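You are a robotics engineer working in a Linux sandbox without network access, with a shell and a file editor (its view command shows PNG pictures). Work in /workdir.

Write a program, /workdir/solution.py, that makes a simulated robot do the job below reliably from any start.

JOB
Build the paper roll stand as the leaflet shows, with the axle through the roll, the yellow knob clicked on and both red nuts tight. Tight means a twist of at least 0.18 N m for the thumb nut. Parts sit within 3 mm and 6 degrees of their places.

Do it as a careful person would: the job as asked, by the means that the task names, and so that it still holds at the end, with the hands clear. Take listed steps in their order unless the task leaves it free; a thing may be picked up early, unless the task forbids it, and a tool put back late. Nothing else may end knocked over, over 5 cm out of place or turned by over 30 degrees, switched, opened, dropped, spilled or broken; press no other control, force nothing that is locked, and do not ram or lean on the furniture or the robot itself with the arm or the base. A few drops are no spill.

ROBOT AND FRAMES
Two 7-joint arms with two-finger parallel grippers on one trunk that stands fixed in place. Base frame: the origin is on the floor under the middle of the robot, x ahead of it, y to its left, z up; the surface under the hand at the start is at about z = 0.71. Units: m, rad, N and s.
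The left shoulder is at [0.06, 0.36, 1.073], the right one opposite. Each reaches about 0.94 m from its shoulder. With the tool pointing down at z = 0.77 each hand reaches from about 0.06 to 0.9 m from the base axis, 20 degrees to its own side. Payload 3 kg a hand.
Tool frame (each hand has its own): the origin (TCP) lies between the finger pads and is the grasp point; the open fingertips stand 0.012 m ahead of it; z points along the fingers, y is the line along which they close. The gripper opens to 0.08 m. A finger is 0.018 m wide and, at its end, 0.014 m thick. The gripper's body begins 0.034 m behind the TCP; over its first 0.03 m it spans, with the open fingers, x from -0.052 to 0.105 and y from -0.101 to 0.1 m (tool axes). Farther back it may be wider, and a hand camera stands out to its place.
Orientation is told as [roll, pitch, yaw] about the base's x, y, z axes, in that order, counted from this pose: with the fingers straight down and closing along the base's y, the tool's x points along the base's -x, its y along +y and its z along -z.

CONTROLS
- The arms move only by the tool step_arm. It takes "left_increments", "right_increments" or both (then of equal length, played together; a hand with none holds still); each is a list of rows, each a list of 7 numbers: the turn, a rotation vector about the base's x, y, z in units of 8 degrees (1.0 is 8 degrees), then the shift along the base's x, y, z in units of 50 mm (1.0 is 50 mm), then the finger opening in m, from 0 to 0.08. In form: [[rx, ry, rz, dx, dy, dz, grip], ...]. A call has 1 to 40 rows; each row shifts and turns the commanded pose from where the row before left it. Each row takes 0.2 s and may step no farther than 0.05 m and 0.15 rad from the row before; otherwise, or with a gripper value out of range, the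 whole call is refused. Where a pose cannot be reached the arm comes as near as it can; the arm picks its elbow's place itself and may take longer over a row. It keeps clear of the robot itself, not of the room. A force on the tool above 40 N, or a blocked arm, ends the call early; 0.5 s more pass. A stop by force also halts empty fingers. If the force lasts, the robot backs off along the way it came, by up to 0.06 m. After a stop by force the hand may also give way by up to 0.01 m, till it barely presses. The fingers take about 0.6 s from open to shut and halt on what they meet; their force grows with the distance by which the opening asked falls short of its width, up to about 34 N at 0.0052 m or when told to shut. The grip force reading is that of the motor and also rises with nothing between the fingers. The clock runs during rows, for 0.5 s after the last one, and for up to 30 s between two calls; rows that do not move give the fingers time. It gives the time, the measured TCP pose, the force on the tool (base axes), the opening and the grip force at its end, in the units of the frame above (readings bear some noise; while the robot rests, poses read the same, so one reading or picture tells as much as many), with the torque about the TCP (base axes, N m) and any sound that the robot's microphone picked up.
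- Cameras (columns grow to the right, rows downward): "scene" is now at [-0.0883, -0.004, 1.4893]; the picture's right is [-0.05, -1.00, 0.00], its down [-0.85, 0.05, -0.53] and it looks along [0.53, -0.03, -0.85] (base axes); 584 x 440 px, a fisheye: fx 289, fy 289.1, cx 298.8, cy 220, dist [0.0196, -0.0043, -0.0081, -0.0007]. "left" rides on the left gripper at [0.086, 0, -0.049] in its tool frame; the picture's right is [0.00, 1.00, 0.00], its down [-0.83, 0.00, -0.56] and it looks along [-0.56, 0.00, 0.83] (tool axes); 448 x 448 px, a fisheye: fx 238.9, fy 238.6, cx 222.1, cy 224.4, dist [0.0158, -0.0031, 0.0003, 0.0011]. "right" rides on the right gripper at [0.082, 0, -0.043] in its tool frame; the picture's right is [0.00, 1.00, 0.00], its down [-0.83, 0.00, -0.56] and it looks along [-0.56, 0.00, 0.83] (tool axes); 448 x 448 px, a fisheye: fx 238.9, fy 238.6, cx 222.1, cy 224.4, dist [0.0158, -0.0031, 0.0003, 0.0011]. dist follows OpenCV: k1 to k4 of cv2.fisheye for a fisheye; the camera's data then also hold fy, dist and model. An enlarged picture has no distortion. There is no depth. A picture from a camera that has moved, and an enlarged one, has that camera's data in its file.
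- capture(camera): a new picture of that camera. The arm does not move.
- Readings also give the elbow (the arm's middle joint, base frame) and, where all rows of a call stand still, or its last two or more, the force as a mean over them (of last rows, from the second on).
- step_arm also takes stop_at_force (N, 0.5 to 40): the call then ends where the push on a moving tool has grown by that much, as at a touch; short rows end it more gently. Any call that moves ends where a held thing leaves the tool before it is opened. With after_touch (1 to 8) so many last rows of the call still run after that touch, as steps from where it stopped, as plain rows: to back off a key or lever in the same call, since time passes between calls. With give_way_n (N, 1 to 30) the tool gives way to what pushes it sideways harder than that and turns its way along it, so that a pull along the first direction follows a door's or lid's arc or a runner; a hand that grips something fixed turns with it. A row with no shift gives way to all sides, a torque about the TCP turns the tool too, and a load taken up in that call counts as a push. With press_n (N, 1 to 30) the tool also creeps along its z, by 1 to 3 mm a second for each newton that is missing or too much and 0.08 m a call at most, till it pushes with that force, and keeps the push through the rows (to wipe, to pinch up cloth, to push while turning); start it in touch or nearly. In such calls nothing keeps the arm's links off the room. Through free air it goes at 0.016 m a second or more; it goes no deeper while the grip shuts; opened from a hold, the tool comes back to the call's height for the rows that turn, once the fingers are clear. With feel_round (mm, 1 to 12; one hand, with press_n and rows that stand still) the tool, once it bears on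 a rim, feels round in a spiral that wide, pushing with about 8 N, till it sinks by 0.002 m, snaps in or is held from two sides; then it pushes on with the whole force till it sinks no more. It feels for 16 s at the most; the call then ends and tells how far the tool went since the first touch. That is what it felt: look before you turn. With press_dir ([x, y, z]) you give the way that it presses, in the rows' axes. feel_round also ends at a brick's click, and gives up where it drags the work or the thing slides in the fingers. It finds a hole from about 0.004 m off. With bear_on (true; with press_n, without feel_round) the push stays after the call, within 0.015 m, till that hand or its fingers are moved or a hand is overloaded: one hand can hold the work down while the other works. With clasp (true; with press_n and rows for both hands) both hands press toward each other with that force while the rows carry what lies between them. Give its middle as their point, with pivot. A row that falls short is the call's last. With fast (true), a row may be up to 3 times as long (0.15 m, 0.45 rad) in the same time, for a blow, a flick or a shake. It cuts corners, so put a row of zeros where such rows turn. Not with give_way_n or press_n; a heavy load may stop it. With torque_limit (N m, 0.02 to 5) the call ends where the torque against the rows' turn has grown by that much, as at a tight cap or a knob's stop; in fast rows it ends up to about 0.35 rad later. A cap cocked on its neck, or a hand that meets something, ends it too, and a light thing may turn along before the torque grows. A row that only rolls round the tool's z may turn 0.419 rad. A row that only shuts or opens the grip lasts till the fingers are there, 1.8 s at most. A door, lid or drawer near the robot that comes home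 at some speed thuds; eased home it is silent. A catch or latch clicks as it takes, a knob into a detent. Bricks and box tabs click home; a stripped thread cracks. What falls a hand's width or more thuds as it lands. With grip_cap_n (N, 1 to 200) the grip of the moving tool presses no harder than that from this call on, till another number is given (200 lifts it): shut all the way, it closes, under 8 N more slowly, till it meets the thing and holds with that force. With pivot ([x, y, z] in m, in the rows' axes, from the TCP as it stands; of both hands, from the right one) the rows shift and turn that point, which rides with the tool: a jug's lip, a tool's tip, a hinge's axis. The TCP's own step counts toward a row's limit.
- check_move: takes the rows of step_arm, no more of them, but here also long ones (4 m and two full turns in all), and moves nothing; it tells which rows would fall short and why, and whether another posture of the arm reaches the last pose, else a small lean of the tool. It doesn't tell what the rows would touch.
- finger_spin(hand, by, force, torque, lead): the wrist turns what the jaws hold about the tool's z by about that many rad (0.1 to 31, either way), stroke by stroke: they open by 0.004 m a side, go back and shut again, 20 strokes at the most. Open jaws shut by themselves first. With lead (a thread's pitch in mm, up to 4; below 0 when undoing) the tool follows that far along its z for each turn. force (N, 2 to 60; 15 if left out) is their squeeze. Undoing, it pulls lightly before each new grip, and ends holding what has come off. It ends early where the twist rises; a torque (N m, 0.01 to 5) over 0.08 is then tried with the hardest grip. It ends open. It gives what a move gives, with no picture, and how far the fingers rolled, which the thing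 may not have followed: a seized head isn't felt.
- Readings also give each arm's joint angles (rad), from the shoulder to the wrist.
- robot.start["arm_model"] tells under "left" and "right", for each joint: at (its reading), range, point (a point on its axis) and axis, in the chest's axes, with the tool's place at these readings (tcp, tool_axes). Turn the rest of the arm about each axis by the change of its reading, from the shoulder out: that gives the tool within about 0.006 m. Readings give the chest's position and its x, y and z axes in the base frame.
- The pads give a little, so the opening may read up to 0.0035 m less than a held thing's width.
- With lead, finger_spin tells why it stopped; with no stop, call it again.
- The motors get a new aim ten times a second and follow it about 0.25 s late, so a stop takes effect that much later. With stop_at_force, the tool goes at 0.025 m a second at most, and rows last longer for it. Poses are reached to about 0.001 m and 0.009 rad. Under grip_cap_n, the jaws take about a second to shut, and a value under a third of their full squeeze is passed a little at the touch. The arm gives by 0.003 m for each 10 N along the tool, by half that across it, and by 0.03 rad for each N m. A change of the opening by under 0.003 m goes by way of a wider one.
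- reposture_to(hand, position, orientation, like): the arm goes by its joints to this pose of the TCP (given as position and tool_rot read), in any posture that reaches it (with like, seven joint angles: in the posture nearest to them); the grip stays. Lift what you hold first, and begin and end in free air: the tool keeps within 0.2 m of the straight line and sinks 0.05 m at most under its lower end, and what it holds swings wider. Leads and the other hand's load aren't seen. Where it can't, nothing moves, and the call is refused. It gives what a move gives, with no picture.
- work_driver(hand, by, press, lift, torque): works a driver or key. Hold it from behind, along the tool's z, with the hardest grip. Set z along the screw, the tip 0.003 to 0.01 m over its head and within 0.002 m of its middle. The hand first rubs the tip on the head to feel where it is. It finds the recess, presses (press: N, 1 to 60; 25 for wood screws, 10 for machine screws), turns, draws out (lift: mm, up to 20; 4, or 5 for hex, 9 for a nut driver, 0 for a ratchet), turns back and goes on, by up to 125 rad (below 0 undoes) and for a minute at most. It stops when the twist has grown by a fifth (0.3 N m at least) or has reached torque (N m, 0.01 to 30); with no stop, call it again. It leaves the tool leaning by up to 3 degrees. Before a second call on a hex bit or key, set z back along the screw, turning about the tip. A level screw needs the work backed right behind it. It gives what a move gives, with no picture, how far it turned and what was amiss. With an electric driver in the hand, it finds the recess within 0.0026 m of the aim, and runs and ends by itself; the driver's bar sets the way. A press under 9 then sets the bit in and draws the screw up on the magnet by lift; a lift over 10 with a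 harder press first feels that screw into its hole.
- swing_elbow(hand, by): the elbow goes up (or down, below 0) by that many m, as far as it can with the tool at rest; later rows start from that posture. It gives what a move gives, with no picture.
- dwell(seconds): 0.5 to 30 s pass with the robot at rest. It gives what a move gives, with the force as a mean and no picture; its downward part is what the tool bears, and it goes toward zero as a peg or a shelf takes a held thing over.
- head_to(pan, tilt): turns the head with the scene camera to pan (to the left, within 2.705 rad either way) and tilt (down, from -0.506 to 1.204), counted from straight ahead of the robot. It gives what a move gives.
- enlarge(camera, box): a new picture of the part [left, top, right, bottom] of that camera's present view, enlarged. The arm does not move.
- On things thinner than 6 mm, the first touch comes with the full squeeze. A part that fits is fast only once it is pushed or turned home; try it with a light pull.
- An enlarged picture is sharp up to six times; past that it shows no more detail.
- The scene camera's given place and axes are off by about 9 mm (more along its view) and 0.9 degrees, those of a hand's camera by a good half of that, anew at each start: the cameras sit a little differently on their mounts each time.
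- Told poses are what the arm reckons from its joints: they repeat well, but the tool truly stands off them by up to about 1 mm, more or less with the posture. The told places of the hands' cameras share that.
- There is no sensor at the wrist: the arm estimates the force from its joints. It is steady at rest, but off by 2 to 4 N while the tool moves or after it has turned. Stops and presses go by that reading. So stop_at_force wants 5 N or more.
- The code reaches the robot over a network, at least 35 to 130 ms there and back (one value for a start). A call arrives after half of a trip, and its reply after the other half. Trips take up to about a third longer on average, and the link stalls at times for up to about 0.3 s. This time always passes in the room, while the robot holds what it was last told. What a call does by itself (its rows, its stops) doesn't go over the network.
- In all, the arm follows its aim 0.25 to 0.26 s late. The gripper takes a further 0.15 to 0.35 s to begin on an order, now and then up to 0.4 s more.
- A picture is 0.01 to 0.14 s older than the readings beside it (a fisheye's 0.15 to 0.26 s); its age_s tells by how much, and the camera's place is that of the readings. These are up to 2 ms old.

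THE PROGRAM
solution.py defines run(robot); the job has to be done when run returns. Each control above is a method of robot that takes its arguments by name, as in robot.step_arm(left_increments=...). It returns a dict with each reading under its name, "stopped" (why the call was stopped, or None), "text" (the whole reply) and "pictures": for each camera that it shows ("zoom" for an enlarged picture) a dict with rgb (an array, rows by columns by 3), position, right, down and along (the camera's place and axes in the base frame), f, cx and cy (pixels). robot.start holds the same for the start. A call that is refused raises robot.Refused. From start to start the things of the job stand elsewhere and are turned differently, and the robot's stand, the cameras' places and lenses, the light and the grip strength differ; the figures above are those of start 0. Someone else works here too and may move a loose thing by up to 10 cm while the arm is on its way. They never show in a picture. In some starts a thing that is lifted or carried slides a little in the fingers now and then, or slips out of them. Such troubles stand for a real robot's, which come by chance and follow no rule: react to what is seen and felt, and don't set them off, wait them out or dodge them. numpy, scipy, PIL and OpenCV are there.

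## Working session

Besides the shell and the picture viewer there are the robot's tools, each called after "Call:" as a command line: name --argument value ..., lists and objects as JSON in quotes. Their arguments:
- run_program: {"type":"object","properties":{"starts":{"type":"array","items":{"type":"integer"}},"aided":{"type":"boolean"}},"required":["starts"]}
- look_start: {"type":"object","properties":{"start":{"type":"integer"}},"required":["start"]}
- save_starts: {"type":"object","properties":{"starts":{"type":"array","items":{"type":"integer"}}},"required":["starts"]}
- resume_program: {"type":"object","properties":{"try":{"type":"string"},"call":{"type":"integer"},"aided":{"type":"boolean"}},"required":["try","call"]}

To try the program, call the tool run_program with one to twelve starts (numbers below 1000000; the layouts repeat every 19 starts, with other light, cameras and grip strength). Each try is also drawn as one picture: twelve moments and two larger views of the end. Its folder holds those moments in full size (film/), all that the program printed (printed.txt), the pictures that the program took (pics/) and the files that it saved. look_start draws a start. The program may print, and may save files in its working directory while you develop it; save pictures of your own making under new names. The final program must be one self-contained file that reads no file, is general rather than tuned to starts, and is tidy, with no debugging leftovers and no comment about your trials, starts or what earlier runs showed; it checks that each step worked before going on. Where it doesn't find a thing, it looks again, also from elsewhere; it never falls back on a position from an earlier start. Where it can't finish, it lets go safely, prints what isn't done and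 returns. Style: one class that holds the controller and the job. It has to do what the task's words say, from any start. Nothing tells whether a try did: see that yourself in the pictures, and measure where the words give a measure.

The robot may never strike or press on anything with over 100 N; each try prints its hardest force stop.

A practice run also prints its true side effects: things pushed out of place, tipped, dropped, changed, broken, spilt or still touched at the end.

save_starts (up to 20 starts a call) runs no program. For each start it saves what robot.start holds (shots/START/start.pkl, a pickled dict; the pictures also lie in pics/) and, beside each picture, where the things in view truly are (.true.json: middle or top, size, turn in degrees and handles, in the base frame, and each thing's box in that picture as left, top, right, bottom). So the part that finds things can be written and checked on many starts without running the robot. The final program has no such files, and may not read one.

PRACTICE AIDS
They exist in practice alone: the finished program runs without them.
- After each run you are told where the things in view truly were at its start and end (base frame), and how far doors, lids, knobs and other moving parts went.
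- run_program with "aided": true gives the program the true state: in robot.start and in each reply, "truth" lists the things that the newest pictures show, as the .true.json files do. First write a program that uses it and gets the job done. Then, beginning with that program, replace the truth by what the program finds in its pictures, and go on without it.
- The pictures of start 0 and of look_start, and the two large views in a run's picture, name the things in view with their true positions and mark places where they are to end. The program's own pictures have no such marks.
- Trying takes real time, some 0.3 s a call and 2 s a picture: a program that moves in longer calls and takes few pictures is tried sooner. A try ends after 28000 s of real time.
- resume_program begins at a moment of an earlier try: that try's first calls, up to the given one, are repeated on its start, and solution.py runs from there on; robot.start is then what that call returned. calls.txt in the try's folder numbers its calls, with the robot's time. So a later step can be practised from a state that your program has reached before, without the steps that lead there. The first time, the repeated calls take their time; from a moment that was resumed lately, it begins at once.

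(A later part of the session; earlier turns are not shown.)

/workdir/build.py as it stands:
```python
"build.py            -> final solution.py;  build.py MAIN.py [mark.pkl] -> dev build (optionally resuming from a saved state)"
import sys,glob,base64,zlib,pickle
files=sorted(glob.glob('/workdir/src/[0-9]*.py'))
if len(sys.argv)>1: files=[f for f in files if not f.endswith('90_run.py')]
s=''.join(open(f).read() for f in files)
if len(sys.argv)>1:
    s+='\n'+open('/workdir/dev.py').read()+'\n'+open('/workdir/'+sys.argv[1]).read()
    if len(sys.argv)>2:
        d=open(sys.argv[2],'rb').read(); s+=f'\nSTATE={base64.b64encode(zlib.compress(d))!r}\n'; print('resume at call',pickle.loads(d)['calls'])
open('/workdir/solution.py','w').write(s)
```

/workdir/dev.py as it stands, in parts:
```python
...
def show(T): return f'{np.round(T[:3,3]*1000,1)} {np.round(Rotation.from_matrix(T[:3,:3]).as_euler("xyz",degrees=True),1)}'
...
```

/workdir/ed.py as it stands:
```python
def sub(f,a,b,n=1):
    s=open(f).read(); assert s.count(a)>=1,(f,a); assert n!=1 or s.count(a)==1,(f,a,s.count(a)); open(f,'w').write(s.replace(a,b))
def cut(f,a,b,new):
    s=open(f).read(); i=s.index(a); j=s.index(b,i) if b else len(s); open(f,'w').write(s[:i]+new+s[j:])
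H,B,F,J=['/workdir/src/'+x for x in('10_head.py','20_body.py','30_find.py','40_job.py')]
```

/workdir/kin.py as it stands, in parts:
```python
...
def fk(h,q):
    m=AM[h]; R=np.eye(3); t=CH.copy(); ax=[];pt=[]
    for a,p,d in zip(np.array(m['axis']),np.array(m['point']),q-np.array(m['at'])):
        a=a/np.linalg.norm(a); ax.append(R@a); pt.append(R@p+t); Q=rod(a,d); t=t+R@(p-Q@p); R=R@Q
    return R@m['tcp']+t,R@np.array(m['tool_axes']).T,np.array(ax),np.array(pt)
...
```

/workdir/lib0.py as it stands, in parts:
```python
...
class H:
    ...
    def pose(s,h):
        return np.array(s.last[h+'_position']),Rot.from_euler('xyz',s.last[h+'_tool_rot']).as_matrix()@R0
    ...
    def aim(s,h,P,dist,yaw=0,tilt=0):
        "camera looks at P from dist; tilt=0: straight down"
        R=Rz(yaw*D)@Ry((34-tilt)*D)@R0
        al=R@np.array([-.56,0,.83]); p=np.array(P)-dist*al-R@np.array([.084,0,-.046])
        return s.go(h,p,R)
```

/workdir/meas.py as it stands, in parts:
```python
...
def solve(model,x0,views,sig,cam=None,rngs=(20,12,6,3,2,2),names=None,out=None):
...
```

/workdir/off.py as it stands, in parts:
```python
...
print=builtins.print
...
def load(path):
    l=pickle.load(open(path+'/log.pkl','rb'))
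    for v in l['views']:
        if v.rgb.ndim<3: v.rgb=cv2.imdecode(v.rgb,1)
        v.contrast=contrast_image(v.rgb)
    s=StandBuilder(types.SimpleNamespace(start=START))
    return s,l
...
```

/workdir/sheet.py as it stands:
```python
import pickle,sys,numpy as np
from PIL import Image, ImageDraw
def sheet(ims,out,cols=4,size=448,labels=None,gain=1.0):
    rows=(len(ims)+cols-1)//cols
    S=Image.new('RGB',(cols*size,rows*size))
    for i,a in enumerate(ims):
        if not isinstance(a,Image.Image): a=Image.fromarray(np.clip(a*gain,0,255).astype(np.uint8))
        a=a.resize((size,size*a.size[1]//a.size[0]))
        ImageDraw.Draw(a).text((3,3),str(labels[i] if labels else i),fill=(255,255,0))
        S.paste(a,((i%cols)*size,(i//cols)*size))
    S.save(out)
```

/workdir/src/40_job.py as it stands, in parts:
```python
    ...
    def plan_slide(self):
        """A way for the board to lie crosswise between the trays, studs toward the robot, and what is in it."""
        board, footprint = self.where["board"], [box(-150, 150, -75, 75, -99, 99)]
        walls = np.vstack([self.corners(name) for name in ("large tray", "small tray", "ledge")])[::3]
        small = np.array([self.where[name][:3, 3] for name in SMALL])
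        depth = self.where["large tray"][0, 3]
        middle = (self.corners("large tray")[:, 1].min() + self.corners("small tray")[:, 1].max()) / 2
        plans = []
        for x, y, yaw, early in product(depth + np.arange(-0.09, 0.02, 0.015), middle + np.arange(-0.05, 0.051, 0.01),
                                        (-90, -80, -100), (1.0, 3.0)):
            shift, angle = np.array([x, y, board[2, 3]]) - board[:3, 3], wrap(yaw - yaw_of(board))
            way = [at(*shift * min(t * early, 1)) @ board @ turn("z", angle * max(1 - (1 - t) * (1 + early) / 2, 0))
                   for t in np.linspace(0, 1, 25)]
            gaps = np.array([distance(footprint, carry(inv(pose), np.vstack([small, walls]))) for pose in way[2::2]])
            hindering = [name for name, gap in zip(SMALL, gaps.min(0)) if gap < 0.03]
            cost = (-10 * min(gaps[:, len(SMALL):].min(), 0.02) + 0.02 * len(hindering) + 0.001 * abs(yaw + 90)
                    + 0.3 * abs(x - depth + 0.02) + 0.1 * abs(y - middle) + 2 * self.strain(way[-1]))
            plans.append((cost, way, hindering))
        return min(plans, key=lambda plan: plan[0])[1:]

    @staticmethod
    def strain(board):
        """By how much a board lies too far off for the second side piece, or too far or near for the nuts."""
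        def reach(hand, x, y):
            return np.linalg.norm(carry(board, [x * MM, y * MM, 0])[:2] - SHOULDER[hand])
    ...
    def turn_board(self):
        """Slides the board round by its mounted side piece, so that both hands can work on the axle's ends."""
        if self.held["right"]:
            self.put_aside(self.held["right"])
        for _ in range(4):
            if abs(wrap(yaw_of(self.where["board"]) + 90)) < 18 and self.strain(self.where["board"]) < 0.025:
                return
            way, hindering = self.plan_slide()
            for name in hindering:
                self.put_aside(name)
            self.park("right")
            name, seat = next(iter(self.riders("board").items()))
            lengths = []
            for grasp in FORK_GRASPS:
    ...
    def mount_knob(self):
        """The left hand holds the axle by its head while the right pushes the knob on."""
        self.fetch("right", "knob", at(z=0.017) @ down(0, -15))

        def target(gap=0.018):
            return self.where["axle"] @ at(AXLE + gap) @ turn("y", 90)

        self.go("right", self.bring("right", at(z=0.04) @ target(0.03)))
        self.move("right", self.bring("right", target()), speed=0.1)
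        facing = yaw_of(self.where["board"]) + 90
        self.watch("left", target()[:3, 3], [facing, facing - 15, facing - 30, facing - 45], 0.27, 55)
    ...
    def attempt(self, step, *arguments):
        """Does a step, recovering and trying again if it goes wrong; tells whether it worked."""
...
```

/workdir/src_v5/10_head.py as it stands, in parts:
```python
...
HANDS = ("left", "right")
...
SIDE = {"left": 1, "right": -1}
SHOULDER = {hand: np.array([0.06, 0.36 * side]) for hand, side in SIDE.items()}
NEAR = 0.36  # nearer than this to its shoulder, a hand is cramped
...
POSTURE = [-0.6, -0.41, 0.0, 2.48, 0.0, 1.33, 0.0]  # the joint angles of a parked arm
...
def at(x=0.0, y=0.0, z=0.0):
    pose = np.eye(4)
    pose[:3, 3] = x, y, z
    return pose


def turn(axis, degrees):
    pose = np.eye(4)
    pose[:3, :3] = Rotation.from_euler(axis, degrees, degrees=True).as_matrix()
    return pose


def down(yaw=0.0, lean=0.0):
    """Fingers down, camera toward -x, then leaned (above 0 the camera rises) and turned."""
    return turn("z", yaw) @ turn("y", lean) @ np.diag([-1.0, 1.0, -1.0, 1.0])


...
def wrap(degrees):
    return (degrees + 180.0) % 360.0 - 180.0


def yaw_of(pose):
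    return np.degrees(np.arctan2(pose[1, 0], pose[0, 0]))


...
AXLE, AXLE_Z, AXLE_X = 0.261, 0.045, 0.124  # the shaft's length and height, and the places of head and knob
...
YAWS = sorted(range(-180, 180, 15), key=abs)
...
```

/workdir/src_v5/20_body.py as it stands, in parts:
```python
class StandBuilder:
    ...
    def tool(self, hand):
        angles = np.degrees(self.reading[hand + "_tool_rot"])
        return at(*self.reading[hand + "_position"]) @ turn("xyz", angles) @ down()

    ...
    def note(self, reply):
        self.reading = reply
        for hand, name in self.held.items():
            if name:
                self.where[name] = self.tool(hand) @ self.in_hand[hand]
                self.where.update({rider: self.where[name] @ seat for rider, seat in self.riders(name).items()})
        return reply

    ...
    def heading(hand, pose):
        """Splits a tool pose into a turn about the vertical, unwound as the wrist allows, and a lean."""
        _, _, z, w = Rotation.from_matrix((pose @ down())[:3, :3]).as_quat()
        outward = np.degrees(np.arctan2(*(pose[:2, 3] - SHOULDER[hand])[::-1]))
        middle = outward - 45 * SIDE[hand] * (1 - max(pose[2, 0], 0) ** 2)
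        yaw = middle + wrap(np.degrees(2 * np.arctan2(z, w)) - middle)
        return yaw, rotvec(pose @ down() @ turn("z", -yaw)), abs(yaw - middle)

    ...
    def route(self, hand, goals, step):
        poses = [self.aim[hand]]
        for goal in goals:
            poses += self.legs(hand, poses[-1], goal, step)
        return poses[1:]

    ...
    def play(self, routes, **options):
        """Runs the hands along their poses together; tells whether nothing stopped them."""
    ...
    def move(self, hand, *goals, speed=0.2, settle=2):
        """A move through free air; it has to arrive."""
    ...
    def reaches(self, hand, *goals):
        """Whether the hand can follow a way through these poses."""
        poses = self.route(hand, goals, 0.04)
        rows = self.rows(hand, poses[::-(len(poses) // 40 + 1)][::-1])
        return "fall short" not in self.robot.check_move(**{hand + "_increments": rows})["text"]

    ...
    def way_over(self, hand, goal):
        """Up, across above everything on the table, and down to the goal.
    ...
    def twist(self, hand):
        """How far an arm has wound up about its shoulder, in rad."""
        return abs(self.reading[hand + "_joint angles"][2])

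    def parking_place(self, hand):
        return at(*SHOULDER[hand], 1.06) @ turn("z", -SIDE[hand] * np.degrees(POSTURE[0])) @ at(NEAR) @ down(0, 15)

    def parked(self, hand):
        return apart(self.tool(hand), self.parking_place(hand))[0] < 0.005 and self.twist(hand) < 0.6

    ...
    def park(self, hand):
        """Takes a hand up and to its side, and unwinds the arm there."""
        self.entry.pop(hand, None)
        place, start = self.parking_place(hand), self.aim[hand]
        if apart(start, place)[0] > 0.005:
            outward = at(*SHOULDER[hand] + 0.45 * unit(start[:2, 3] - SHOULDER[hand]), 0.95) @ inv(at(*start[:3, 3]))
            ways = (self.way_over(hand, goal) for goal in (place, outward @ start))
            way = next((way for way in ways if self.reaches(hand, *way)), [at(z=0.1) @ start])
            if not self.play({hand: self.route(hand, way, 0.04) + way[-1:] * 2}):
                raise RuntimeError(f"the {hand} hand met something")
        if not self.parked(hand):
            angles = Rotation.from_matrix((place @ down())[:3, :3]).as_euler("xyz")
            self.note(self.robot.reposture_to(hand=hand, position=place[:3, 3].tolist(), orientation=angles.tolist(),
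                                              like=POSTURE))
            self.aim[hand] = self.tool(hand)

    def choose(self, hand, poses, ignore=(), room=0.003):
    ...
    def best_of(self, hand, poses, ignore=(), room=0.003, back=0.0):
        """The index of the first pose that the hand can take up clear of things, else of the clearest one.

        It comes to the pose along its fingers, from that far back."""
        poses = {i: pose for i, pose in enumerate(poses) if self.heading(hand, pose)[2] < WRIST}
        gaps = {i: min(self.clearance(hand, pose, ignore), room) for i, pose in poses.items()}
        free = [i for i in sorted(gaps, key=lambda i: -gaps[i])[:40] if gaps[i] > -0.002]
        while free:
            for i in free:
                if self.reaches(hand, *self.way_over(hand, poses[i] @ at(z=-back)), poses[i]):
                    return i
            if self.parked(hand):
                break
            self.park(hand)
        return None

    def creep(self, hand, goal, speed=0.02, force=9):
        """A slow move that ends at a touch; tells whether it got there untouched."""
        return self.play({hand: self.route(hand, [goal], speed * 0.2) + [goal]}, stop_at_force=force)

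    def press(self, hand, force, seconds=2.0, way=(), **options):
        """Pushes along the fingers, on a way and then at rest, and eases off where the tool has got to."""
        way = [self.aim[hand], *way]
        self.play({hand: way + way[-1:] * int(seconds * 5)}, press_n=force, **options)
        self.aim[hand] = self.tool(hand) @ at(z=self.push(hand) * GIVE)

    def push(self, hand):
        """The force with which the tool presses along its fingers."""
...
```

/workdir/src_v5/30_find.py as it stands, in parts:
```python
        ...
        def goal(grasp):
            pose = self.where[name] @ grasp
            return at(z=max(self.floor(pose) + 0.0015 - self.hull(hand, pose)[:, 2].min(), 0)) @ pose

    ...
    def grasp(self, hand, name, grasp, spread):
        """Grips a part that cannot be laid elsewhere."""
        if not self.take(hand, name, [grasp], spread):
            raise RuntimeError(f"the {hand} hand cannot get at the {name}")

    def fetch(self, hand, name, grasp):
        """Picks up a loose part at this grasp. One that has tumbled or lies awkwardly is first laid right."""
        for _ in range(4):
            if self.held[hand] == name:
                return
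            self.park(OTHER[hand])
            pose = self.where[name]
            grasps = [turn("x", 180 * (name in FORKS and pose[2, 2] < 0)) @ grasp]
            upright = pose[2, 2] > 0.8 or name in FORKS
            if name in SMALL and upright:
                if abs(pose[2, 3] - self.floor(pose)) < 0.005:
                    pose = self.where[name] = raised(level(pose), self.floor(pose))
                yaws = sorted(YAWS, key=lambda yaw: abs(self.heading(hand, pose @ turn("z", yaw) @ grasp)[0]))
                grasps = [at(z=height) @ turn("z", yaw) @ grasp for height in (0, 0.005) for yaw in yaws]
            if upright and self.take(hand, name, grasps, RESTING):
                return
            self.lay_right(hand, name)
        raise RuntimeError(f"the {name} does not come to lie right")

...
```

```bash
cd /workdir && cat > o18.py <<'E'
exec(open('off.py').read())
import kin
def dev(h,q0,q1):
    P=np.array([kin.fk(h,q0+t*(q1-q0))[0] for t in np.linspace(0,1,41)])
    a,b=P[0],P[-1]; d=b-a; t=np.clip((P-a)@d/max(d@d,1e-9),0,1)
    return np.array([np.linalg.norm(P-a-t[:,None]*d,axis=1).max(), min(a[2],b[2])-P[:,2].min()])
P=np.array(POSTURE); h='right'
for j4,j6 in ((2.3,1.1),(2.2,1.2),(2.1,1.3)):
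    p,R,_,_=kin.fk(h,np.array([-.6,0,0,j4,0,j6,0])); T=np.eye(4);T[:3,:3]=R;T[:3,3]=p; print(j4,j6,show(T@down()),np.linalg.norm(p[:2]-SHOULDER[h]))
p,R,_,_=kin.fk(h,P)
rng=np.random.default_rng(0); lo,hi=np.array(kin.AM[h]['range']).T; seen=[]
for i in range(400):
    q=rng.uniform(lo,hi)
    for it in range(80):
        Pq,Q,ax,pt=kin.fk(h,q); e=np.r_[p-Pq,.3*cv2.Rodrigues(R@Q.T)[0].ravel()]
        J=np.vstack([np.cross(ax,Pq-pt).T,.3*ax.T]); dq=J.T@np.linalg.solve(J@J.T+1e-4*np.eye(6),e); q=np.clip(q+dq*min(1,.4/abs(dq).max()),lo,hi)
    if np.linalg.norm(e)<1e-3 and pt[3][2]>1.1 and abs(q[0]+q[2]+.6)<3 and all(np.abs(q-s).max()>.35 for s in seen): seen.append(q)
for q in sorted(seen,key=lambda q:q[2]):
    U=np.array([q[0],0,-.6-q[0],2.2,0,1.2,0]); U2=np.array([-.6-q[2],0,q[2],2.2,0,1.2,0])
    print(q,dev(h,q,P),'|',dev(h,q,U),dev(h,U,P),'|',dev(h,q,U2),dev(h,U2,P))
E
python3 o18.py
cat > t_yaw.py <<'E'
def main(s):
    for h in HANDS: s.park(h)
    B=at(.47,0,.73)@turn('z',-90); grasp=at(z=0.017)@down(0,-15); out=[]
    for x,y in ((.36,-.04),(.278,-.146),(.31,-.42),(.42,-.2),(.55,-.33)):
        az=np.degrees(np.arctan2(y+.36,x-.06))
        for off in (-95,-70,-45,45,90,135,180):
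            s.park('right'); goal=at(x,y,.745)@turn('z',az+off)@grasp
            way=s.way_over('right',goal@at(z=-.05))+[goal]
            if not s.reaches('right',*way): out.append(f'{x} {y} {off} no'); continue
            s.move('right',*way,speed=.24,settle=0); q=np.array(s.reading['right_joint angles'])
            k=lambda gap,z=0: B@at(.137+gap,.035,AXLE_Z+z)@turn('y',90)@grasp
            out.append(f'{x} {y} {off} {q} {s.reaches("right",at(z=.1)@goal,k(.03,.08),k(.018))}')
    builtins.print('\n'.join(out))
E
python3 - <<'E'
s=open('/workdir/t_yaw.py').read()
s=s.replace("s.move('right',*way,speed=.24,settle=0); q=","back=[s.aim['right']]; s.play({'right':s.route('right',way,.045)}); q=")
s=s.replace("            s.park('right'); goal","            s.attempt(s.park,'right'); goal")
open('/workdir/t_yaw.py','w').write(s)
E
```

```text
2.3 1.1 [ 436.3 -617.5  972. ] [ -0.   14.8 -34.4] 0.4559768913278332
2.2 1.2 [ 450.9 -627.5 1007.1] [ -0.   14.8 -34.4] 0.47367090129557365
2.1 1.3 [ 462.5 -635.5 1043.7] [ -0.   14.8 -34.4] 0.48777810918792314
[ 2.18  0.43 -2.81  2.48  0.12  1.34 -0.12] [0.15 0.14] | [0.01 0.  ] [0.07 0.05] | [0.01 0.  ] [0.07 0.05]
[ 1.82  0.52 -2.49  2.47  0.27  1.37 -0.26] [0.15 0.15] | [0.01 0.  ] [0.06 0.04] | [0.01 0.  ] [0.06 0.04]
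[ 1.46  0.74 -2.2   2.45  0.48  1.47 -0.48] [0.17 0.16] | [0.01 0.  ] [0.04 0.03] | [0.01 0.  ] [0.05 0.03]
[ 1.02  1.35 -2.05  2.38  0.87  1.89 -0.9 ] [0.22 0.19] | [0.05 0.  ] [0.03 0.01] | [0.03 0.  ] [0.04 0.02]
[ 0.81 -1.15 -1.09  2.4  -0.76  1.73  0.78] [0.09 0.  ] | [0.03 0.  ] [0.02 0.01] | [0.02 0.  ] [0.01 0.  ]
[ 1.07 -1.61 -1.05  2.35 -0.98  2.1   1.05] [0.15 0.  ] | [0.08 0.01] [0.03 0.01] | [0.05 0.  ] [0.01 0.  ]
[ 0.31 -0.61 -0.81  2.46 -0.37  1.41  0.37] [0.02 0.  ] | [0.01 0.  ] [0.01 0.  ] | [0.01 0.  ] [0.01 0.  ]
[-0.26 -0.43 -0.32  2.48 -0.12  1.34  0.11] [0. 0.] | [0.01 0.  ] [0.01 0.  ] | [0.01 0.  ] [0.01 0.  ]
[-0.99 -0.44  0.36  2.48  0.13  1.34 -0.13] [0. 0.] | [0.01 0.  ] [0.01 0.  ] | [0.01 0.  ] [0.01 0.  ]
[-1.69 -0.74  0.94  2.45  0.49  1.48 -0.49] [0.04 0.  ] | [0.01 0.  ] [0.01 0.  ] | [0.01 0.  ] [0.01 0.  ]
[-2.26 -1.59  1.06  2.35  0.97  2.08 -1.04] [0.15 0.  ] | [0.07 0.01] [0.03 0.01] | [0.05 0.  ] [0.01 0.  ]
[-2.01 -1.15  1.09  2.4   0.76  1.74 -0.78] [0.09 0.  ] | [0.03 0.  ] [0.02 0.01] | [0.02 0.  ] [0.01 0.  ]
[-2.14  1.48  2.06  2.37 -0.93  2.    0.98] [0.22 0.19] | [0.06 0.01] [0.02 0.01] | [0.04 0.  ] [0.04 0.03]
[-2.86  0.59  2.35  2.46 -0.35  1.4   0.35] [0.16 0.15] | [0.01 0.  ] [0.05 0.03] | [0.01 0.  ] [0.05 0.04]/workdir/o18.py:16: RuntimeWarning: divide by zero encountered in scalar divide
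  J=np.vstack([np.cross(ax,Pq-pt).T,.3*ax.T]); dq=J.T@np.linalg.solve(J@J.T+1e-4*np.eye(6),e); q=np.clip(q+dq*min(1,.4/abs(dq).max()),lo,hi)
```

```bash
cd /workdir && python3 - <<'E'
from ed import *
sub(B,'''        if not self.parked(hand):
            angles = Rotation.from_matrix((place @ down())[:3, :3]).as_euler("xyz")
            self.note(self.robot.reposture_to(hand=hand, position=place[:3, 3].tolist(), orientation=angles.tolist(),
                                              like=POSTURE))
            self.aim[hand] = self.tool(hand)
''','''        if self.parked(hand):
            return
        try:
            self.reposture(hand, place, POSTURE)
        except self.robot.Refused:  # with the upper arm upright, it can be unwound without moving the hand
            for first in (self.reading[hand + "_joint angles"][0], POSTURE[0]):
                self.reposture(hand, self.parking_place(hand, 0.474, 1.007),
                               [first, 0.0, POSTURE[0] - first, 2.2, 0.0, 1.2, 0.0])
            self.reposture(hand, place, POSTURE)

    def reposture(self, hand, pose, joints):
        angles = Rotation.from_matrix((pose @ down())[:3, :3]).as_euler("xyz")
        self.note(self.robot.reposture_to(hand=hand, position=pose[:3, 3].tolist(), orientation=angles.tolist(),
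                                          like=joints))
        self.aim[hand] = self.tool(hand)
''')
sub(B,'''    def parking_place(self, hand):
        return at(*SHOULDER[hand], 1.06) @ turn("z", -SIDE[hand] * np.degrees(POSTURE[0])) @ at(NEAR) @ down(0, 15)
''','''    @staticmethod
    def parking_place(hand, reach=NEAR, height=1.06):
        return at(*SHOULDER[hand], height) @ turn("z", -SIDE[hand] * np.degrees(POSTURE[0])) @ at(reach) @ down(0, 15)
''')
E
python3 build.py t_yaw.py && echo ok
```

```text
ok
```

Call:
run_program --starts '[11]'

```text
start 11: the program ran to its end; ended at 473 s after 196 calls; force stops 0; side effects: none; picture: runs/037_start11/film.png
truly, at the start (base frame, m): roll stand board middle [0.707, 0.017, 0.731], turned 167.0 degrees; forked side piece middle [0.72, -0.291, 0.72], turned 26.0 degrees; forked side piece middle [0.732, -0.38, 0.72], turned 26.0 degrees; wooden axle middle [0.6, 0.322, 0.729], turned -177.0 degrees; drawing paper roll middle [0.668, 0.326, 0.742], turned -177.0 degrees; pen ledge middle [0.819, 0.387, 0.729], turned 88.0 degrees; paper clamp bar middle [0.551, 0.319, 0.726], turned -87.0 degrees; thumb nut middle [0.677, -0.162, 0.718], turned 154.0 degrees; thumb nut middle [0.557, -0.184, 0.718], turned -154.0 degrees; axle knob middle [0.602, -0.405, 0.724], turned -84.0 degrees; large black parts tray middle [0.674, 0.327, 0.719], turned -87.0 degrees; small black parts tray middle [0.688, -0.339, 0.715], turned -85.0 degrees; roll stand leaflet middle [0.998, 0.365, 0.843], turned -91.0 degrees; pine green marker cap middle [0.987, -0.34, 0.826], turned -74.0 degrees
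truly, at the end (base frame, m): roll stand board middle [0.707, 0.017, 0.731], turned 167.0 degrees; forked side piece middle [0.72, -0.291, 0.72], turned 26.0 degrees; forked side piece middle [0.732, -0.38, 0.72], turned 26.0 degrees; wooden axle middle [0.6, 0.322, 0.729], turned -177.0 degrees; drawing paper roll middle [0.668, 0.326, 0.742], turned -177.0 degrees; pen ledge middle [0.819, 0.387, 0.729], turned 88.0 degrees; paper clamp bar middle [0.551, 0.319, 0.726], turned -87.0 degrees; thumb nut middle [0.677, -0.162, 0.718], turned 154.0 degrees; thumb nut middle [0.557, -0.184, 0.718], turned -154.0 degrees; axle knob middle [0.602, -0.405, 0.724], turned -84.0 degrees; small black parts tray middle [0.688, -0.339, 0.715], turned -85.0 degrees; emerald green marker middle [0.945, -0.25, 0.716], turned -79.0 degrees; emerald green marker cap middle [0.933, -0.197, 0.716], turned -77.0 degrees; rose pink marker middle [0.958, -0.242, 0.716], turned -77.0 degrees; rose pink marker cap middle [0.947, -0.189, 0.716], turned -79.0 degrees; peach marker middle [0.975, -0.261, 0.716], turned -79.0 degrees
0.36 -0.04 -95 [ 1.4   0.46 -0.48  2.53 -0.17  0.26  1.95] True
0.36 -0.04 -70 [-1.57 -0.52  2.56  2.58  0.19  0.09  1.27] True
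0.36 -0.04 -45 [-1.75 -0.48  2.69  2.64  0.07 -0.1   0.9 ] True
0.36 -0.04 45 [ 0.36  0.47  0.52  2.57  0.89 -0.05 -1.68] True
0.36 -0.04 90 [ 0.45  0.43  0.33  2.52  0.49  0.27 -2.1 ] True
0.36 -0.04 135 [ 0.49  0.44  0.27  2.43  0.12  0.49 -2.54] True
0.36 -0.04 180 [ 0.63  0.45  0.17  2.37 -0.14  0.59 -3.04] True
0.278 -0.146 -95 [-0.76 -0.8   2.14  2.78  1.42  0.47  0.93] True
0.278 -0.146 -70 [-1.37 -0.43  2.29  2.96 -0.35 -0.16  1.78] True
0.278 -0.146 -45 [-0.75 -0.8   2.18  2.79  1.97  0.4  -0.39] True
0.278 -0.146 45 [ 0.58  0.31  0.3   2.69  2.19  0.09 -2.88] True
0.278 -0.146 90 [ 0.28  0.29  0.55  2.83  1.11  0.13 -2.65] True
0.278 -0.146 135 [ 0.44  0.26  0.3   2.83  0.38  0.28 -2.77] True
0.278 -0.146 180 [ 0.59  0.26  0.15  2.8  -0.13  0.35 -3.05] True
0.31 -0.42 -95 [-1.6  -0.82  2.14  2.89  1.59  0.52  0.89] True
0.31 -0.42 -70 [-1.62 -0.79  2.2   2.89  1.84  0.41  0.27] False
0.31 -0.42 -45 [-1.55 -0.84  2.18  2.91  2.12  0.47 -0.36] False
0.31 -0.42 45 [-0.02  0.24 -0.07  2.83  2.27  0.22 -2.9 ] False
0.31 -0.42 90 [-0.63  0.23  0.49  2.9   1.5   0.15 -2.98] True
0.31 -0.42 135 [-0.45  0.18  0.25  2.95  0.66  0.24 -2.99] True
0.31 -0.42 180 [-0.18  0.19 -0.04  2.94  0.06  0.27 -3.19] True
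0.42 -0.2 -95 [-1.35 -0.84  2.16  2.56  1.15  0.5   1.04] True
0.42 -0.2 -70 [ 0.93  0.4  -0.53  2.66 -0.83  0.06  2.08] True
0.42 -0.2 -45 [-1.27 -0.92  2.15  2.58  1.72  0.46 -0.24] True
0.42 -0.2 45 [ 0.14  0.41  0.41  2.55  1.62  0.01 -2.33] True
0.42 -0.2 90 [ 0.22  0.36  0.21  2.62  0.84  0.25 -2.39] True
0.42 -0.2 135 [ 0.3   0.36  0.09  2.56  0.35  0.43 -2.72] True
0.42 -0.2 180 [ 0.47  0.36 -0.04  2.53  0.04  0.51 -3.16] True
0.55 -0.33 -95 [ 0.51  0.51 -0.38  2.36 -0.21  0.36  1.96] True
0.55 -0.33 -70 [-0.02  0.48  0.05  2.35 -0.92  0.33  2.06] True
0.55 -0.33 -45 [-0.06  0.49  0.03  2.37 -1.15  0.19  1.82] True
0.55 -0.33 45 [-0.29  0.51  0.37  2.46  0.5   0.03 -1.32] True
0.55 -0.33 90 [-0.24  0.5   0.26  2.36  0.42  0.34 -2.03] True
0.55 -0.33 135 [-0.17  0.52  0.18  2.26  0.15  0.58 -2.55] True
0.55 -0.33 180 [-0.09  0.53  0.14  2.2  -0.12  0.69 -3.05] True
```

```bash
cd /workdir && python3 - <<'E'
from ed import *
sub(F,'''    def fetch(self, hand, name, grasp):
        """Picks up a loose part at this grasp. One that has tumbled or lies awkwardly is first laid right."""
''','''    def fetch(self, hand, name, grasp, heading=0):
        """Picks up a loose part at this grasp, a round one with the hand turned as near to heading as can be.

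        One that has tumbled or lies awkwardly is first laid right."""
''')
sub(F,'''                yaws = sorted(YAWS, key=lambda yaw: abs(self.heading(hand, pose @ turn("z", yaw) @ grasp)[0]))
''','''                yaws = sorted(YAWS, key=lambda yaw: abs(self.heading(hand, pose @ turn("z", yaw) @ grasp)[0] - heading))
''')
sub(J,'''        self.fetch("right", "knob", at(z=0.017) @ down(0, -15))''','''        self.fetch("right", "knob", at(z=0.017) @ down(0, -15), 140)''')
sub(B,'''        """How far an arm has wound up about its shoulder, in rad."""
        return abs(self.reading[hand + "_joint angles"][2])
''','''        """How far an arm has wound up about its shoulder, in rad; a wrist that is bent back counts fourfold."""
        angles = self.reading[hand + "_joint angles"]
        return max(abs(angles[2]), -4 * angles[5])
''')
sub(J,'''(-90, -80, -100), (1.0, 3.0)''','''(-92, -100), (1.0, 3.0)''')
sub(J,'''abs(wrap(yaw_of(self.where["board"]) + 90)) < 18 and''','''abs(wrap(yaw_of(self.where["board"]) + 95)) < 13 and''')
E
ls runs/036_start22 | grep -v "fit\|mark"; for n in 22 24 28 31 25; do echo "--- $n"; grep -B4 -A1 "^!!" runs/036_start$n/log.txt | grep -v "^--" | cut -c1-210 | head -$([ $n = 25 ] && echo 12 || echo 26); done
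```

```text
calls.txt
film
film.png
log.pkl
log.txt
pics
printed.txt
solution.py
--- 22
 meas 75-75 #254 knob 0.81 [-0.  -0.2  0.4] [-0. -0.  0.]
 #256 t=440 step_arm {'stop_at_force': 9} r [ 255.9 -191.2  727.9] F[-0.1  0.1  0.2] T[-0.01  0.02  0.36] o39.2 
 #262 t=457 reposture_to {'hand': 'right'} r [ 357.1 -563.3 1060.2] F[-2.  -1.4 -0.4] T[0.08 0.05 0.03] o26.7[-0.6  -0.4  -0.    2.48  0.    1.33  0.  ] 
 meas 76-78 #272 knob 0.53/0.78/0.53 [0. 0. 0.] [-0.  0. -0.] | board 0.78/0.78 [ 0.  -0.  -0.3] [-0.  -0.1  0. ]
!! ['mount_knob:1432', 'measure:1735', 'measure:1002']
>>> Trouble: the knob is not where it was.
 meas 101-103 #383 ledge 0.73/0.73/0.73 [0.2 0.3 0. ] [ 0.5 -0.  -0.1] | fork1 0.81/0.81 [0.2 1.5 0.2] [-0.7  0.   0.7] | fork2 0.75/0.75 [-0.  -1.1  0.2] [ 0.1 -0.4 -0.3]
 meas 104-106 #387 ledge 0.73/0.73/0.73 [-0.  -0.   0.1] [ 0.1 -0.  -0. ] | fork1 0.81/0.81 [-0.   0.1  0. ] [-0.1 -0.1  0.1] | fork2 0.66/0.66/0.64 [-0.1  0.   0. ] [0.  0.1 0. ]
  lined [-0.2  -0.61  0.71 -0.54 -0.57  0.03]
 #388 t=677 step_arm {'stop_at_force': 6} l [454.  103.  840.5] F[ 0.5 -0.2  0.3] T[ 0.04 -0.05 -0.05] o57.5 stopped in row 4 (left hand): the force on the tool changed by as much as was asked; the commanded po
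!! ['mount_ledge:1486']
>>> Trouble: the ledge does not go down over the prongs.
--- 24
 meas 57-59 #177 axle 0.75/0.75/0.75 [ 0.1 -0.1  0. ] [-0.   0.1  0.1] | roll 0.75/0.74 [ 0.  -0.1 -0.2] [ 0. -0.  0.]
  lined [ 1.16  0.69 -1.59]
 #179 t=286 step_arm {'stop_at_force': 9} l [498.4 635.7 748. ] F[-0.1  2.1  1. ] T[-0.22 -0.14 -0.07] o26.9 
 meas 60-62 #180 roll 0.42/0.50/0.44 [0. 0. 0.] [0. 0. 0.]
!! ['mount_roll:1389', 'thread_roll:1380', 'push_axle:1356', 'measure:1735', 'measure:1002']
>>> Trouble: the roll is not where it was.
 meas 111-111 #354 ledge 0.79 [-1.5  0.4  0.5] [-0.  -0.  -0.3]
 meas 112-112 #356 ledge 0.80 [-0.4 -0.1  0.2] [-0.  0.  0.]
 #358 t=562 step_arm {'stop_at_force': 9} l [601.1 317.  735.2] F[-1.1  1.6 -0.7] T[-0.09 -0.12  0.12] o69.0 
 #361 t=566 step_arm {} l [580.8 212.5 861.8] F[ 0.5  0.8 -0.8] T[-0.11  0.11  0.05] o0.0 stopped in row 9 (left hand): the held thing left the tool; the commanded pose is now the measured one
!! ['mount_ledge:1477', 'go:541', 'move:463', 'play:455']
>>> Trouble: a part slipped out of the fingers.
  wrench 11.3 [25.7 26.5 35.5] [ 0.32  0.39 -0.05] 0.44
== 10 call 558 t=963
== begin mount_nut ('nut2', 'left')
 meas 166-168 #563 nut2 0.02/0.02/0.02 [0. 0. 0.] [0. 0. 0.]
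!! ['mount_nut:1620', 'start_nut:1545', 'fetch:1104', 'take:1068', 'measure:1735', 'measure:1002']
>>> Trouble: the nut2 is not where it was.
--- 28
 meas 88-88 #307 ledge 0.83 [-2.5  2.8  0. ] [-0.   0.1 -0.3]
 meas 89-89 #310 ledge 0.77 [ 0.3 -0.  -0.1] [ 0. -0.  0.]
 #312 t=501 step_arm {'stop_at_force': 9} l [646.6 316.6 736.4] F[-0.8  0.3  1.4] T[-0.11  0.03 -0.08] o68.8 
 #315 t=505 step_arm {} l [631.5 274.9 865.2] F[ 1.2 -1.3 -0.3] T[ 0.01  0.24 -0.25] o0.0 stopped in row 7 (left hand): the held thing left the tool; the commanded pose is now the measured one
!! ['mount_ledge:1477', 'go:541', 'move:463', 'play:455']
>>> Trouble: a part slipped out of the fingers.
 meas 108-110 #389 bar 0.92/0.92/0.92 [ 0.4 -1.2 -0.8] [0.1 0.3 0.3]
 meas 111-113 #396 bar 0.91/0.91/0.91 [-0.1 -0.2 -0.4] [-0.6 -0.6 -0. ] | board 0.87/0.87 [ 0.8 -3.1 -0.4] [0.1 0.1 0.3]
 meas 114-116 #399 bar 0.88/0.90/0.79 [-0.  -0.   0.1] [0.7 0.3 0.1] | board 0.84/0.51 [-0.3 -0.4  0.1] [-0.  -0.1 -0.1]
 meas 117-119 #403 bar 0.84/0.89/0.85 [ 0. -0.  0.] [-0.  0. -0.] | board 0.54/0.86/0.54 [-0.   0.   0.6] [-0.1 -0.   0. ]
!! ['mount_bar:1512', 'line_up:1722', 'line_up:1127', 'measure:1735', 'measure:1002']
>>> Trouble: the board is not where it was.
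  wrench 10.9 [26.2 26.7 27.  27.  26.7 26.2 25.5 25.5 26.5 27.  27.  27.  26.5 35.5] [-0.25 -0.12 -0.05 -0.07 -0.46 -0.48 -0.42 -0.1  -0.36 -0.34 -0.46 -0.47 -0.6  -0.77] 0.17
 meas 166-166 #640 nut1 0.82 [-0.1  1.   0.4] [0.  0.1 0. ] | board 0.89 [-0.5  1.5 -0. ] [ 0.   0.  -0.3]
 #642 t=1114 step_arm {'grip_cap_n': 10} r [ 437.9 -135.   756.1] F[-0.8  2.4 -1.2] T[ 0.09  0.01 -0.41] o36.0 
  wrench 11.3 [26.7 27.  27.  27.  26.2 25.5 25.5 26.2 26.7 27.  27.  26.7 35.7] [ 0.17 -0.02 -0.4  -0.4  -0.59 -0.55  0.   -0.05 -0.47 -0.14 -0.56 -0.59 -0.51] -0.08
!! ['mount_nut:1621', 'tighten:1616']
>>> Trouble: the nut1 does not get tight.
--- 31
 meas 3-3 #57 fork1 0.87 [1.9 2.6 0.2] [ 0.  -0.1 -0.6]
 meas 4-4 #59 fork1 0.87 [ 0.2  0.2 -0. ] [-0. -0. -0.]
 #61 t=109 step_arm {'stop_at_force': 9} r [ 634.  -222.2  729.7] F[ 1.  -0.1  1.1] T[0.05 0.23 0.03] o65.1 
 #64 t=113 step_arm {} r [ 613.3 -200.7  816.3] F[ 0.8 -1.7  0.5] T[ 0.18  0.18 -0.05] o0.0 stopped in row 7 (right hand): the held thing left the tool; the commanded pose is now the measured one
!! ['mount_fork:1234', 'hand_over:1219', 'go:541', 'move:463', 'play:455']
>>> Trouble: a part slipped out of the fingers.
== begin mount_bar ()
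 meas 94-96 #338 bar 0.41/0.81/0.81 [-7.   1.3  1.9] [ 0.1 -1.6 -1.1]
 meas 97-97 #340 bar 0.82 [1.9 0.6 0. ] [ 0.  -0.1 -0.1]
 #342 t=550 step_arm {'stop_at_force': 9} l [505.8 505.2 754.3] F[ 0.8  0.3 -1.3] T[-0.23 -0.06  0.  ] o33.3 
!! ['mount_bar:1495', 'fetch:1104', 'take:1075', 'close_on:1042']
>>> Trouble: the fingers did not close on the bar as they should.
recovered {'left': None, 'right': None}
 meas 99-101 #371 bar 0.67/0.68/0.68 [ 2.3  1.1 -0. ] [-0. -0.  0.]
 meas 102-102 #373 bar 0.84 [ 2.5  0.3 -0.1] [ 0. -0. -0.]
 #375 t=606 step_arm {'stop_at_force': 9} l [511.5 508.1 749.9] F[-0.2 -0.2  2.3] T[-0.05  0.12 -0.06] o32.7 
!! ['mount_bar:1495', 'fetch:1104', 'take:1075', 'close_on:1042']
>>> Trouble: the fingers did not close on the bar as they should.
recovered {'left': None, 'right': None}
 meas 104-104 #404 bar 0.73 [ 1.   0.9 -0.1] [ 0.  -0.1 -0.2]
 meas 105-105 #407 bar 0.84 [ 2.6  0.5 -0.1] [ 0.  -0.1 -0. ]
 #409 t=662 step_arm {'stop_at_force': 9} l [511.2 506.  751.1] F[ 0.9 -0.2 -0.8] T[0.04 0.05 0.08] o33.3 
!! ['mount_bar:1495', 'fetch:1104', 'take:1075', 'close_on:1042']
>>> Trouble: the fingers did not close on the bar as they should.
--- 25
 meas 3-3 #59 fork1 0.84 [ 1.9  2.8 -0.8] [ 0.   0.1 -0.4]
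 meas 4-4 #61 fork1 0.84 [-0.1 -0.1 -0.2] [ 0.   0.  -0.1]
 #63 t=111 step_arm {'stop_at_force': 9} r [ 502.5 -294.5  728.4] F[-1.6 -0.8  0.6] T[ 0.09 -0.02 -0.02] o65.1 
 #66 t=116 step_arm {} r [ 494.8 -259.2  815. ] F[-0.5 -0.6  0. ] T[-0.02 -0.02 -0.32] o0.0 stopped in row 8 (right hand): the held thing left the tool; the commanded pose is now the measured one
!! ['mount_fork:1234', 'hand_over:1219', 'go:541', 'move:463', 'play:455']
>>> Trouble: a part slipped out of the fingers.
 #87 t=156 reposture_to {'hand': 'right'} r [ 356.5 -563.7 1060.3] F[ 1.1 -0.7 -1. ] T[ 0.16  0.45 -0.05] o79.9[-0.6  -0.4   0.    2.48 -0.    1.33 -0.  ] 
recovered {'left': None, 'right': None}
 meas 6-6 #92 fork1 0.87 [ 0.6  0.  -0.2] [ 0.2 -0.1 -0.1]
 meas 7-9 #94 fork1 0.13/0.19/0.19 [0. 0. 0.] [ 0.  0. -0.]
!! ['mount_fork:1233', 'fetch:1104', 'take:1070', 'measure:1735', 'measure:1002']
>>> Trouble: the fork1 is not where it was.
```

```bash
cd /workdir && awk '/begin mount_nut/{f=1} f' runs/036_start28/log.txt | grep -v "^ meas" | cut -c1-230 | head -42; python3 - <<'E'
import pickle,numpy as np
np.set_printoptions(precision=2,suppress=True,linewidth=170)
for m in ('T3','10'):
    d=pickle.load(open(f'runs/036_start28/mark_{m}.pkl','rb'))['reading']; print(m,d['right_joint angles'])
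E
```

```text
== begin mount_nut ('nut1', 'right')
 #502 t=782 step_arm {'stop_at_force': 9} r [ 377.5 -189.8  726.5] F[1.4 0.8 0.1] T[-0.21  0.18  0.09] o38.0 
  lined [-0.04  0.17 -0.28]
 #511 t=792 step_arm {'stop_at_force': 9} r [ 440.9 -139.3  769.6] F[ 1.7  1.2 -0.1] T[-0.02  0.24 -0.41] o27.0 
 #512 t=794 step_arm {'press_n': 5} r [ 441.3 -139.2  764.2] F[-1.2 -2.   0.2] T[ 0.12  0.05 -0.23] o27.0 
 #513 t=796 step_arm {'press_n': 4} r [ 441.3 -140.   762.1] F[-3.1  0.2  4. ] T[ 0.2   0.02 -0.55] o27.0 
 #519 t=818 step_arm {'grip_cap_n': 10} r [ 441.4 -139.1  759.8] F[ 0.8  0.3 -0.9] T[ 0.03  0.24 -0.3 ] o35.5 
 #520 t=832 step_arm {'grip_cap_n': 10} r [ 441.4 -139.   760. ] F[-0.6 -1.2 -1. ] T[ 0.37  0.31 -0.41] o35.7 
 #523 t=848 step_arm {'grip_cap_n': 10} r [ 440.9 -138.2  758.3] F[-0.7  0.1 -0.2] T[ 0.    0.19 -0.13] o35.5 
 #524 t=862 step_arm {'grip_cap_n': 10} r [ 441.2 -138.3  758.5] F[ 1.3 -0.5 -0.5] T[ 0.31  0.22 -0.43] o36.0 
 #527 t=878 step_arm {'grip_cap_n': 10} r [ 440.  -137.4  756.6] F[-1.3  1.5 -0.3] T[ 0.11  0.02 -0.24] o35.7 
 #528 t=893 step_arm {'grip_cap_n': 10} r [ 440.2 -137.2  756.6] F[-0.3  0.4 -1.5] T[ 0.23  0.08 -0.32] o35.7 
 #531 t=908 step_arm {'grip_cap_n': 10} r [ 438.6 -135.8  756.3] F[-1.7  0.1  0.5] T[ 0.12 -0.12 -0.3 ] o36.2 
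  wrench 12.2 [27.2 27.2 27.2 27.2 27.2 27.2 27.2 27.2 27.2 27.2 27.2 27.2 36.2] [-0.32 -0.4  -0.31 -0.29 -0.39 -0.38 -0.45 -0.59 -0.5  -0.47 -0.63 -0.39 -0.61] 0.22
 #550 t=943 step_arm {'grip_cap_n': 10} r [ 439.  -136.3  755.2] F[ 0.1 -0.2 -1.6] T[ 0.31  0.04 -0.32] o36.2 
  wrench 11.3 [26.  25.5 25.5 25.5 25.5 25.5 26.5 27.  27.2 27.2 27.  26.2 36.2] [-0.49 -0.13 -0.1   0.23  0.17  0.15  0.   -0.22 -0.4  -0.28 -0.61 -0.68 -0.6 ] -0.08
 #568 t=976 step_arm {'grip_cap_n': 10} r [ 438.7 -135.8  755.3] F[ 0.6 -0.3  0.6] T[ 0.19  0.25 -0.4 ] o35.5 
  wrench 11.1 [27.2 27.2 27.  26.5 25.7 25.5 26.2 27.  27.2 27.2 27.  26.5 36.5] [ 0.04  0.   -0.13 -0.58 -0.54  0.17 -0.28 -0.19 -0.57 -0.31 -0.5  -0.6  -0.79] 0.19
 #586 t=1010 step_arm {'grip_cap_n': 10} r [ 438.4 -136.2  755.5] F[-0.6  1.4 -1.2] T[-0.02 -0.21 -0.5 ] o36.0 
  wrench 11.2 [27.  27.2 27.2 26.7 26.  25.5 26.  26.7 27.2 27.2 27.  26.5 35.5] [ 0.02 -0.05 -0.32 -0.26 -0.34 -0.35  0.04 -0.43 -0.37 -0.63 -0.42 -0.77 -0.61] -0.16
 #604 t=1043 step_arm {'grip_cap_n': 10} r [ 437.9 -136.5  755.1] F[-0.9  0.7 -0.8] T[ 0.1   0.06 -0.39] o36.2 
  wrench 10.9 [27.  27.2 27.2 27.  26.2 25.5 26.  26.7 27.  27.2 27.2 26.7 35.7] [ 0.01 -0.1  -0.43 -0.49 -0.67 -0.29  0.13 -0.14 -0.31 -0.55 -0.41 -0.5  -0.62] 0.12
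 #623 t=1079 step_arm {'grip_cap_n': 10} r [ 437.4 -135.4  754.9] F[-1.3  2.   0.1] T[-0.25  0.16 -0.33] o35.7 
  wrench 10.9 [26.2 26.7 27.  27.  26.7 26.2 25.5 25.5 26.5 27.  27.  27.  26.5 35.5] [-0.25 -0.12 -0.05 -0.07 -0.46 -0.48 -0.42 -0.1  -0.36 -0.34 -0.46 -0.47 -0.6  -0.77] 0.17
 #642 t=1114 step_arm {'grip_cap_n': 10} r [ 437.9 -135.   756.1] F[-0.8  2.4 -1.2] T[ 0.09  0.01 -0.41] o36.0 
  wrench 11.3 [26.7 27.  27.  27.  26.2 25.5 25.5 26.2 26.7 27.  27.  26.7 35.7] [ 0.17 -0.02 -0.4  -0.4  -0.59 -0.55  0.   -0.05 -0.47 -0.14 -0.56 -0.59 -0.51] -0.08
!! ['mount_nut:1621', 'tighten:1616']
>>> Trouble: the nut1 does not get tight.
== T3 call 657 t=1130
recover {'left': None, 'right': None} set()
 #658 t=1133 dwell {'seconds': 2} 
recovered {'left': None, 'right': None}
 #669 t=1153 step_arm {'stop_at_force': 9} r [ 437.3 -134.4  756.4] F[ 0.   0.3 -0.1] T[-0.09  0.15 -0.21] o40.3 
 #672 t=1169 step_arm {'grip_cap_n': 10} r [ 437.2 -133.7  755.7] F[1.2 1.1 0.7] T[-0.19  0.19 -0.09] o36.0 
  wrench 11.5 [26.7 27.2 27.2 27.  26.5 26.  25.5 26.2 27.  27.2 27.2 27.  36. ] [ 0.13  0.01 -0.09 -0.18 -0.23 -0.57 -0.03 -0.21 -0.16 -0.31 -0.5  -0.37 -0.53] 0.16
 #690 t=1203 step_arm {'grip_cap_n': 10} r [ 436.9 -133.4  756.3] F[ 0.  -1.  -1.1] T[ 0.11  0.18 -0.33] o37.0 
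  wrench 11.1 [25.7 26.5 27.  27.  27.  26.5 26.  25.3 26.  26.5 27.  27.  27.  36. ] [-0.06  0.14  0.03 -0.11 -0.22 -0.26 -0.58 -0.15 -0.1  -0.15 -0.24 -0.39 -0.39 -0.51] 0.12
 #709 t=1238 step_arm {'grip_cap_n': 10} r [ 436.1 -133.8  755.3] F[ 1.1 -0.2 -1.6] T[ 0.08  0.29 -0.2 ] o36.0 
  wrench 11.1 [25.5 26.2 26.7 27.  27.  26.7 26.  25.5 25.7 26.5 27.  27.  27.  36. ] [-0.24  0.33  0.06 -0.15 -0.24 -0.3  -0.59 -0.5  -0.07 -0.17 -0.31 -0.18 -0.32 -0.64] 0.32
== 10 call 726 t=1257
== begin mount_nut ('nut2', 'left')
 #736 t=1270 step_arm {'stop_at_force': 9} r [ 391.3 -422.   736.7] F[-0.9  0.1  0. ] T[-0.02 -0.18  0.19] o38.0 
T3 [0.176, 0.449, 0.257, 2.519, -0.548, 0.22, 1.349]
10 [0.543, 0.295, 0.0, 2.578, 0.0, 0.269, 0.97]
```

```bash
cd /workdir && grep "spot bar\|examine bar" runs/036_start31/log.txt | cut -c1-200; awk '/begin mount_bar/{f=1} f' runs/036_start31/log.txt | tail -n +18 | head -16 | cut -c1-200; cat fs.py ps.py
```

```text
 spot bar view 8 [530.4 370.  727.3] [-23.3  -5.1  99.8] 0.89*1.0 0.81*1.0 0.35*0.0 0.33*0.0 0.28*0.0 0.28*0.0
 spot bar view 76 [531.1 371.7 727.2] [-3.6 -3.  96.7] 0.88*1.0 0.88*1.0 0.88*1.0 0.86*1.0 0.86*1.0 0.85*0.9 0.84*0.9 0.84*0.9
 examine bar views 77 True [528.8 380.1 733.4] [-14.6  -0.2  96.3] 0.71 0.69 0.70 0.59 0.61
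 spot bar view 81 [531.2 371.  727.9] [-3.7 -4.5 97. ] 0.88*1.0 0.88*1.0 0.88*1.0 0.86*1.0 0.86*1.0 0.85*0.9 0.85*0.9 0.84*1.0
 examine bar views 82 True [529.1 378.9 733.3] [-14.6  -1.4  96.8] 0.69 0.65 0.69 0.59 0.61
 spot bar view 86 [531.  370.  729.6] [-4.3 -6.8 97.6] 0.89*1.0 0.89*1.0 0.88*1.0 0.86*1.0 0.85*0.9 0.84*0.9 0.83*0.9 0.82*0.9
 examine bar views 87 True [533.3 374.1 723.1] [-1.8 -0.7 96.5] 0.71 0.71 0.84 0.52 0.50
!! ['mount_bar:1495', 'fetch:1104', 'take:1075', 'close_on:1042']
>>> Trouble: the fingers did not close on the bar as they should.
== T3 call 377 t=609
recover {'left': None, 'right': None} {'bar'}
 #378 t=612 dwell {'seconds': 2} 
 spot bar view 81 [531.2 371.  727.9] [-3.7 -4.5 97. ] 0.88*1.0 0.88*1.0 0.88*1.0 0.86*1.0 0.86*1.0 0.85*0.9 0.85*0.9 0.84*1.0
 examine bar views 82 True [529.1 378.9 733.3] [-14.6  -1.4  96.8] 0.69 0.65 0.69 0.59 0.61
 fit 103 #396 v[82, 83] bar 0.68 [0. 0. 0.] [ 0.  0. -0.] [0.69, 0.72]
recovered {'left': None, 'right': None}
 meas 104-104 #404 bar 0.73 [ 1.   0.9 -0.1] [ 0.  -0.1 -0.2]
 meas 105-105 #407 bar 0.84 [ 2.6  0.5 -0.1] [ 0.  -0.1 -0. ]
 #409 t=662 step_arm {'stop_at_force': 9} l [511.2 506.  751.1] F[ 0.9 -0.2 -0.8] T[0.04 0.05 0.08] o33.3 
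!! ['mount_bar:1495', 'fetch:1104', 'take:1075', 'close_on:1042']
>>> Trouble: the fingers did not close on the bar as they should.
== T4 call 411 t=665
recover {'left': None, 'right': None} {'bar'}
"fs.py RUN n1 n2 ... -> tmp/a.png of fit overlays"
import sys,cv2,numpy as np
from sheet import sheet
ims=[];lab=[]
for n in sys.argv[2:]:
    im=cv2.imread(f'runs/{sys.argv[1]}/fit{int(n):03d}.jpg')[:,:,::-1]
    for i in range(im.shape[1]//448): ims.append(im[:,i*448:i*448+448]); lab.append(n)
sheet(ims,'tmp/a.png',min(4,len(ims)),448,lab)
"ps.py RUN fits(a,b) views(a,b) -> tmp/a.png"
exec(open('off.py').read())
r='runs/'+sys.argv[1]; ims=[]; lab=[]
for n in filter(None,sys.argv[2].split(',')):
    im=cv2.imread(f'{r}/fit{int(n):03d}.jpg')[:,:,::-1]
    for i in range(im.shape[1]//448): ims.append(im[:,i*448:i*448+448]); lab.append('f'+n)
if len(sys.argv)>3:
    s,l=load(r)
    for n in sys.argv[3].split(','):
        if int(n)<len(l['views']): ims.append(overlay(l['views'][int(n)],[])); lab.append('v'+n)
sheet(ims,'tmp/a.png',min(4,len(ims)),448 if len(ims)<5 else 360,lab)
```

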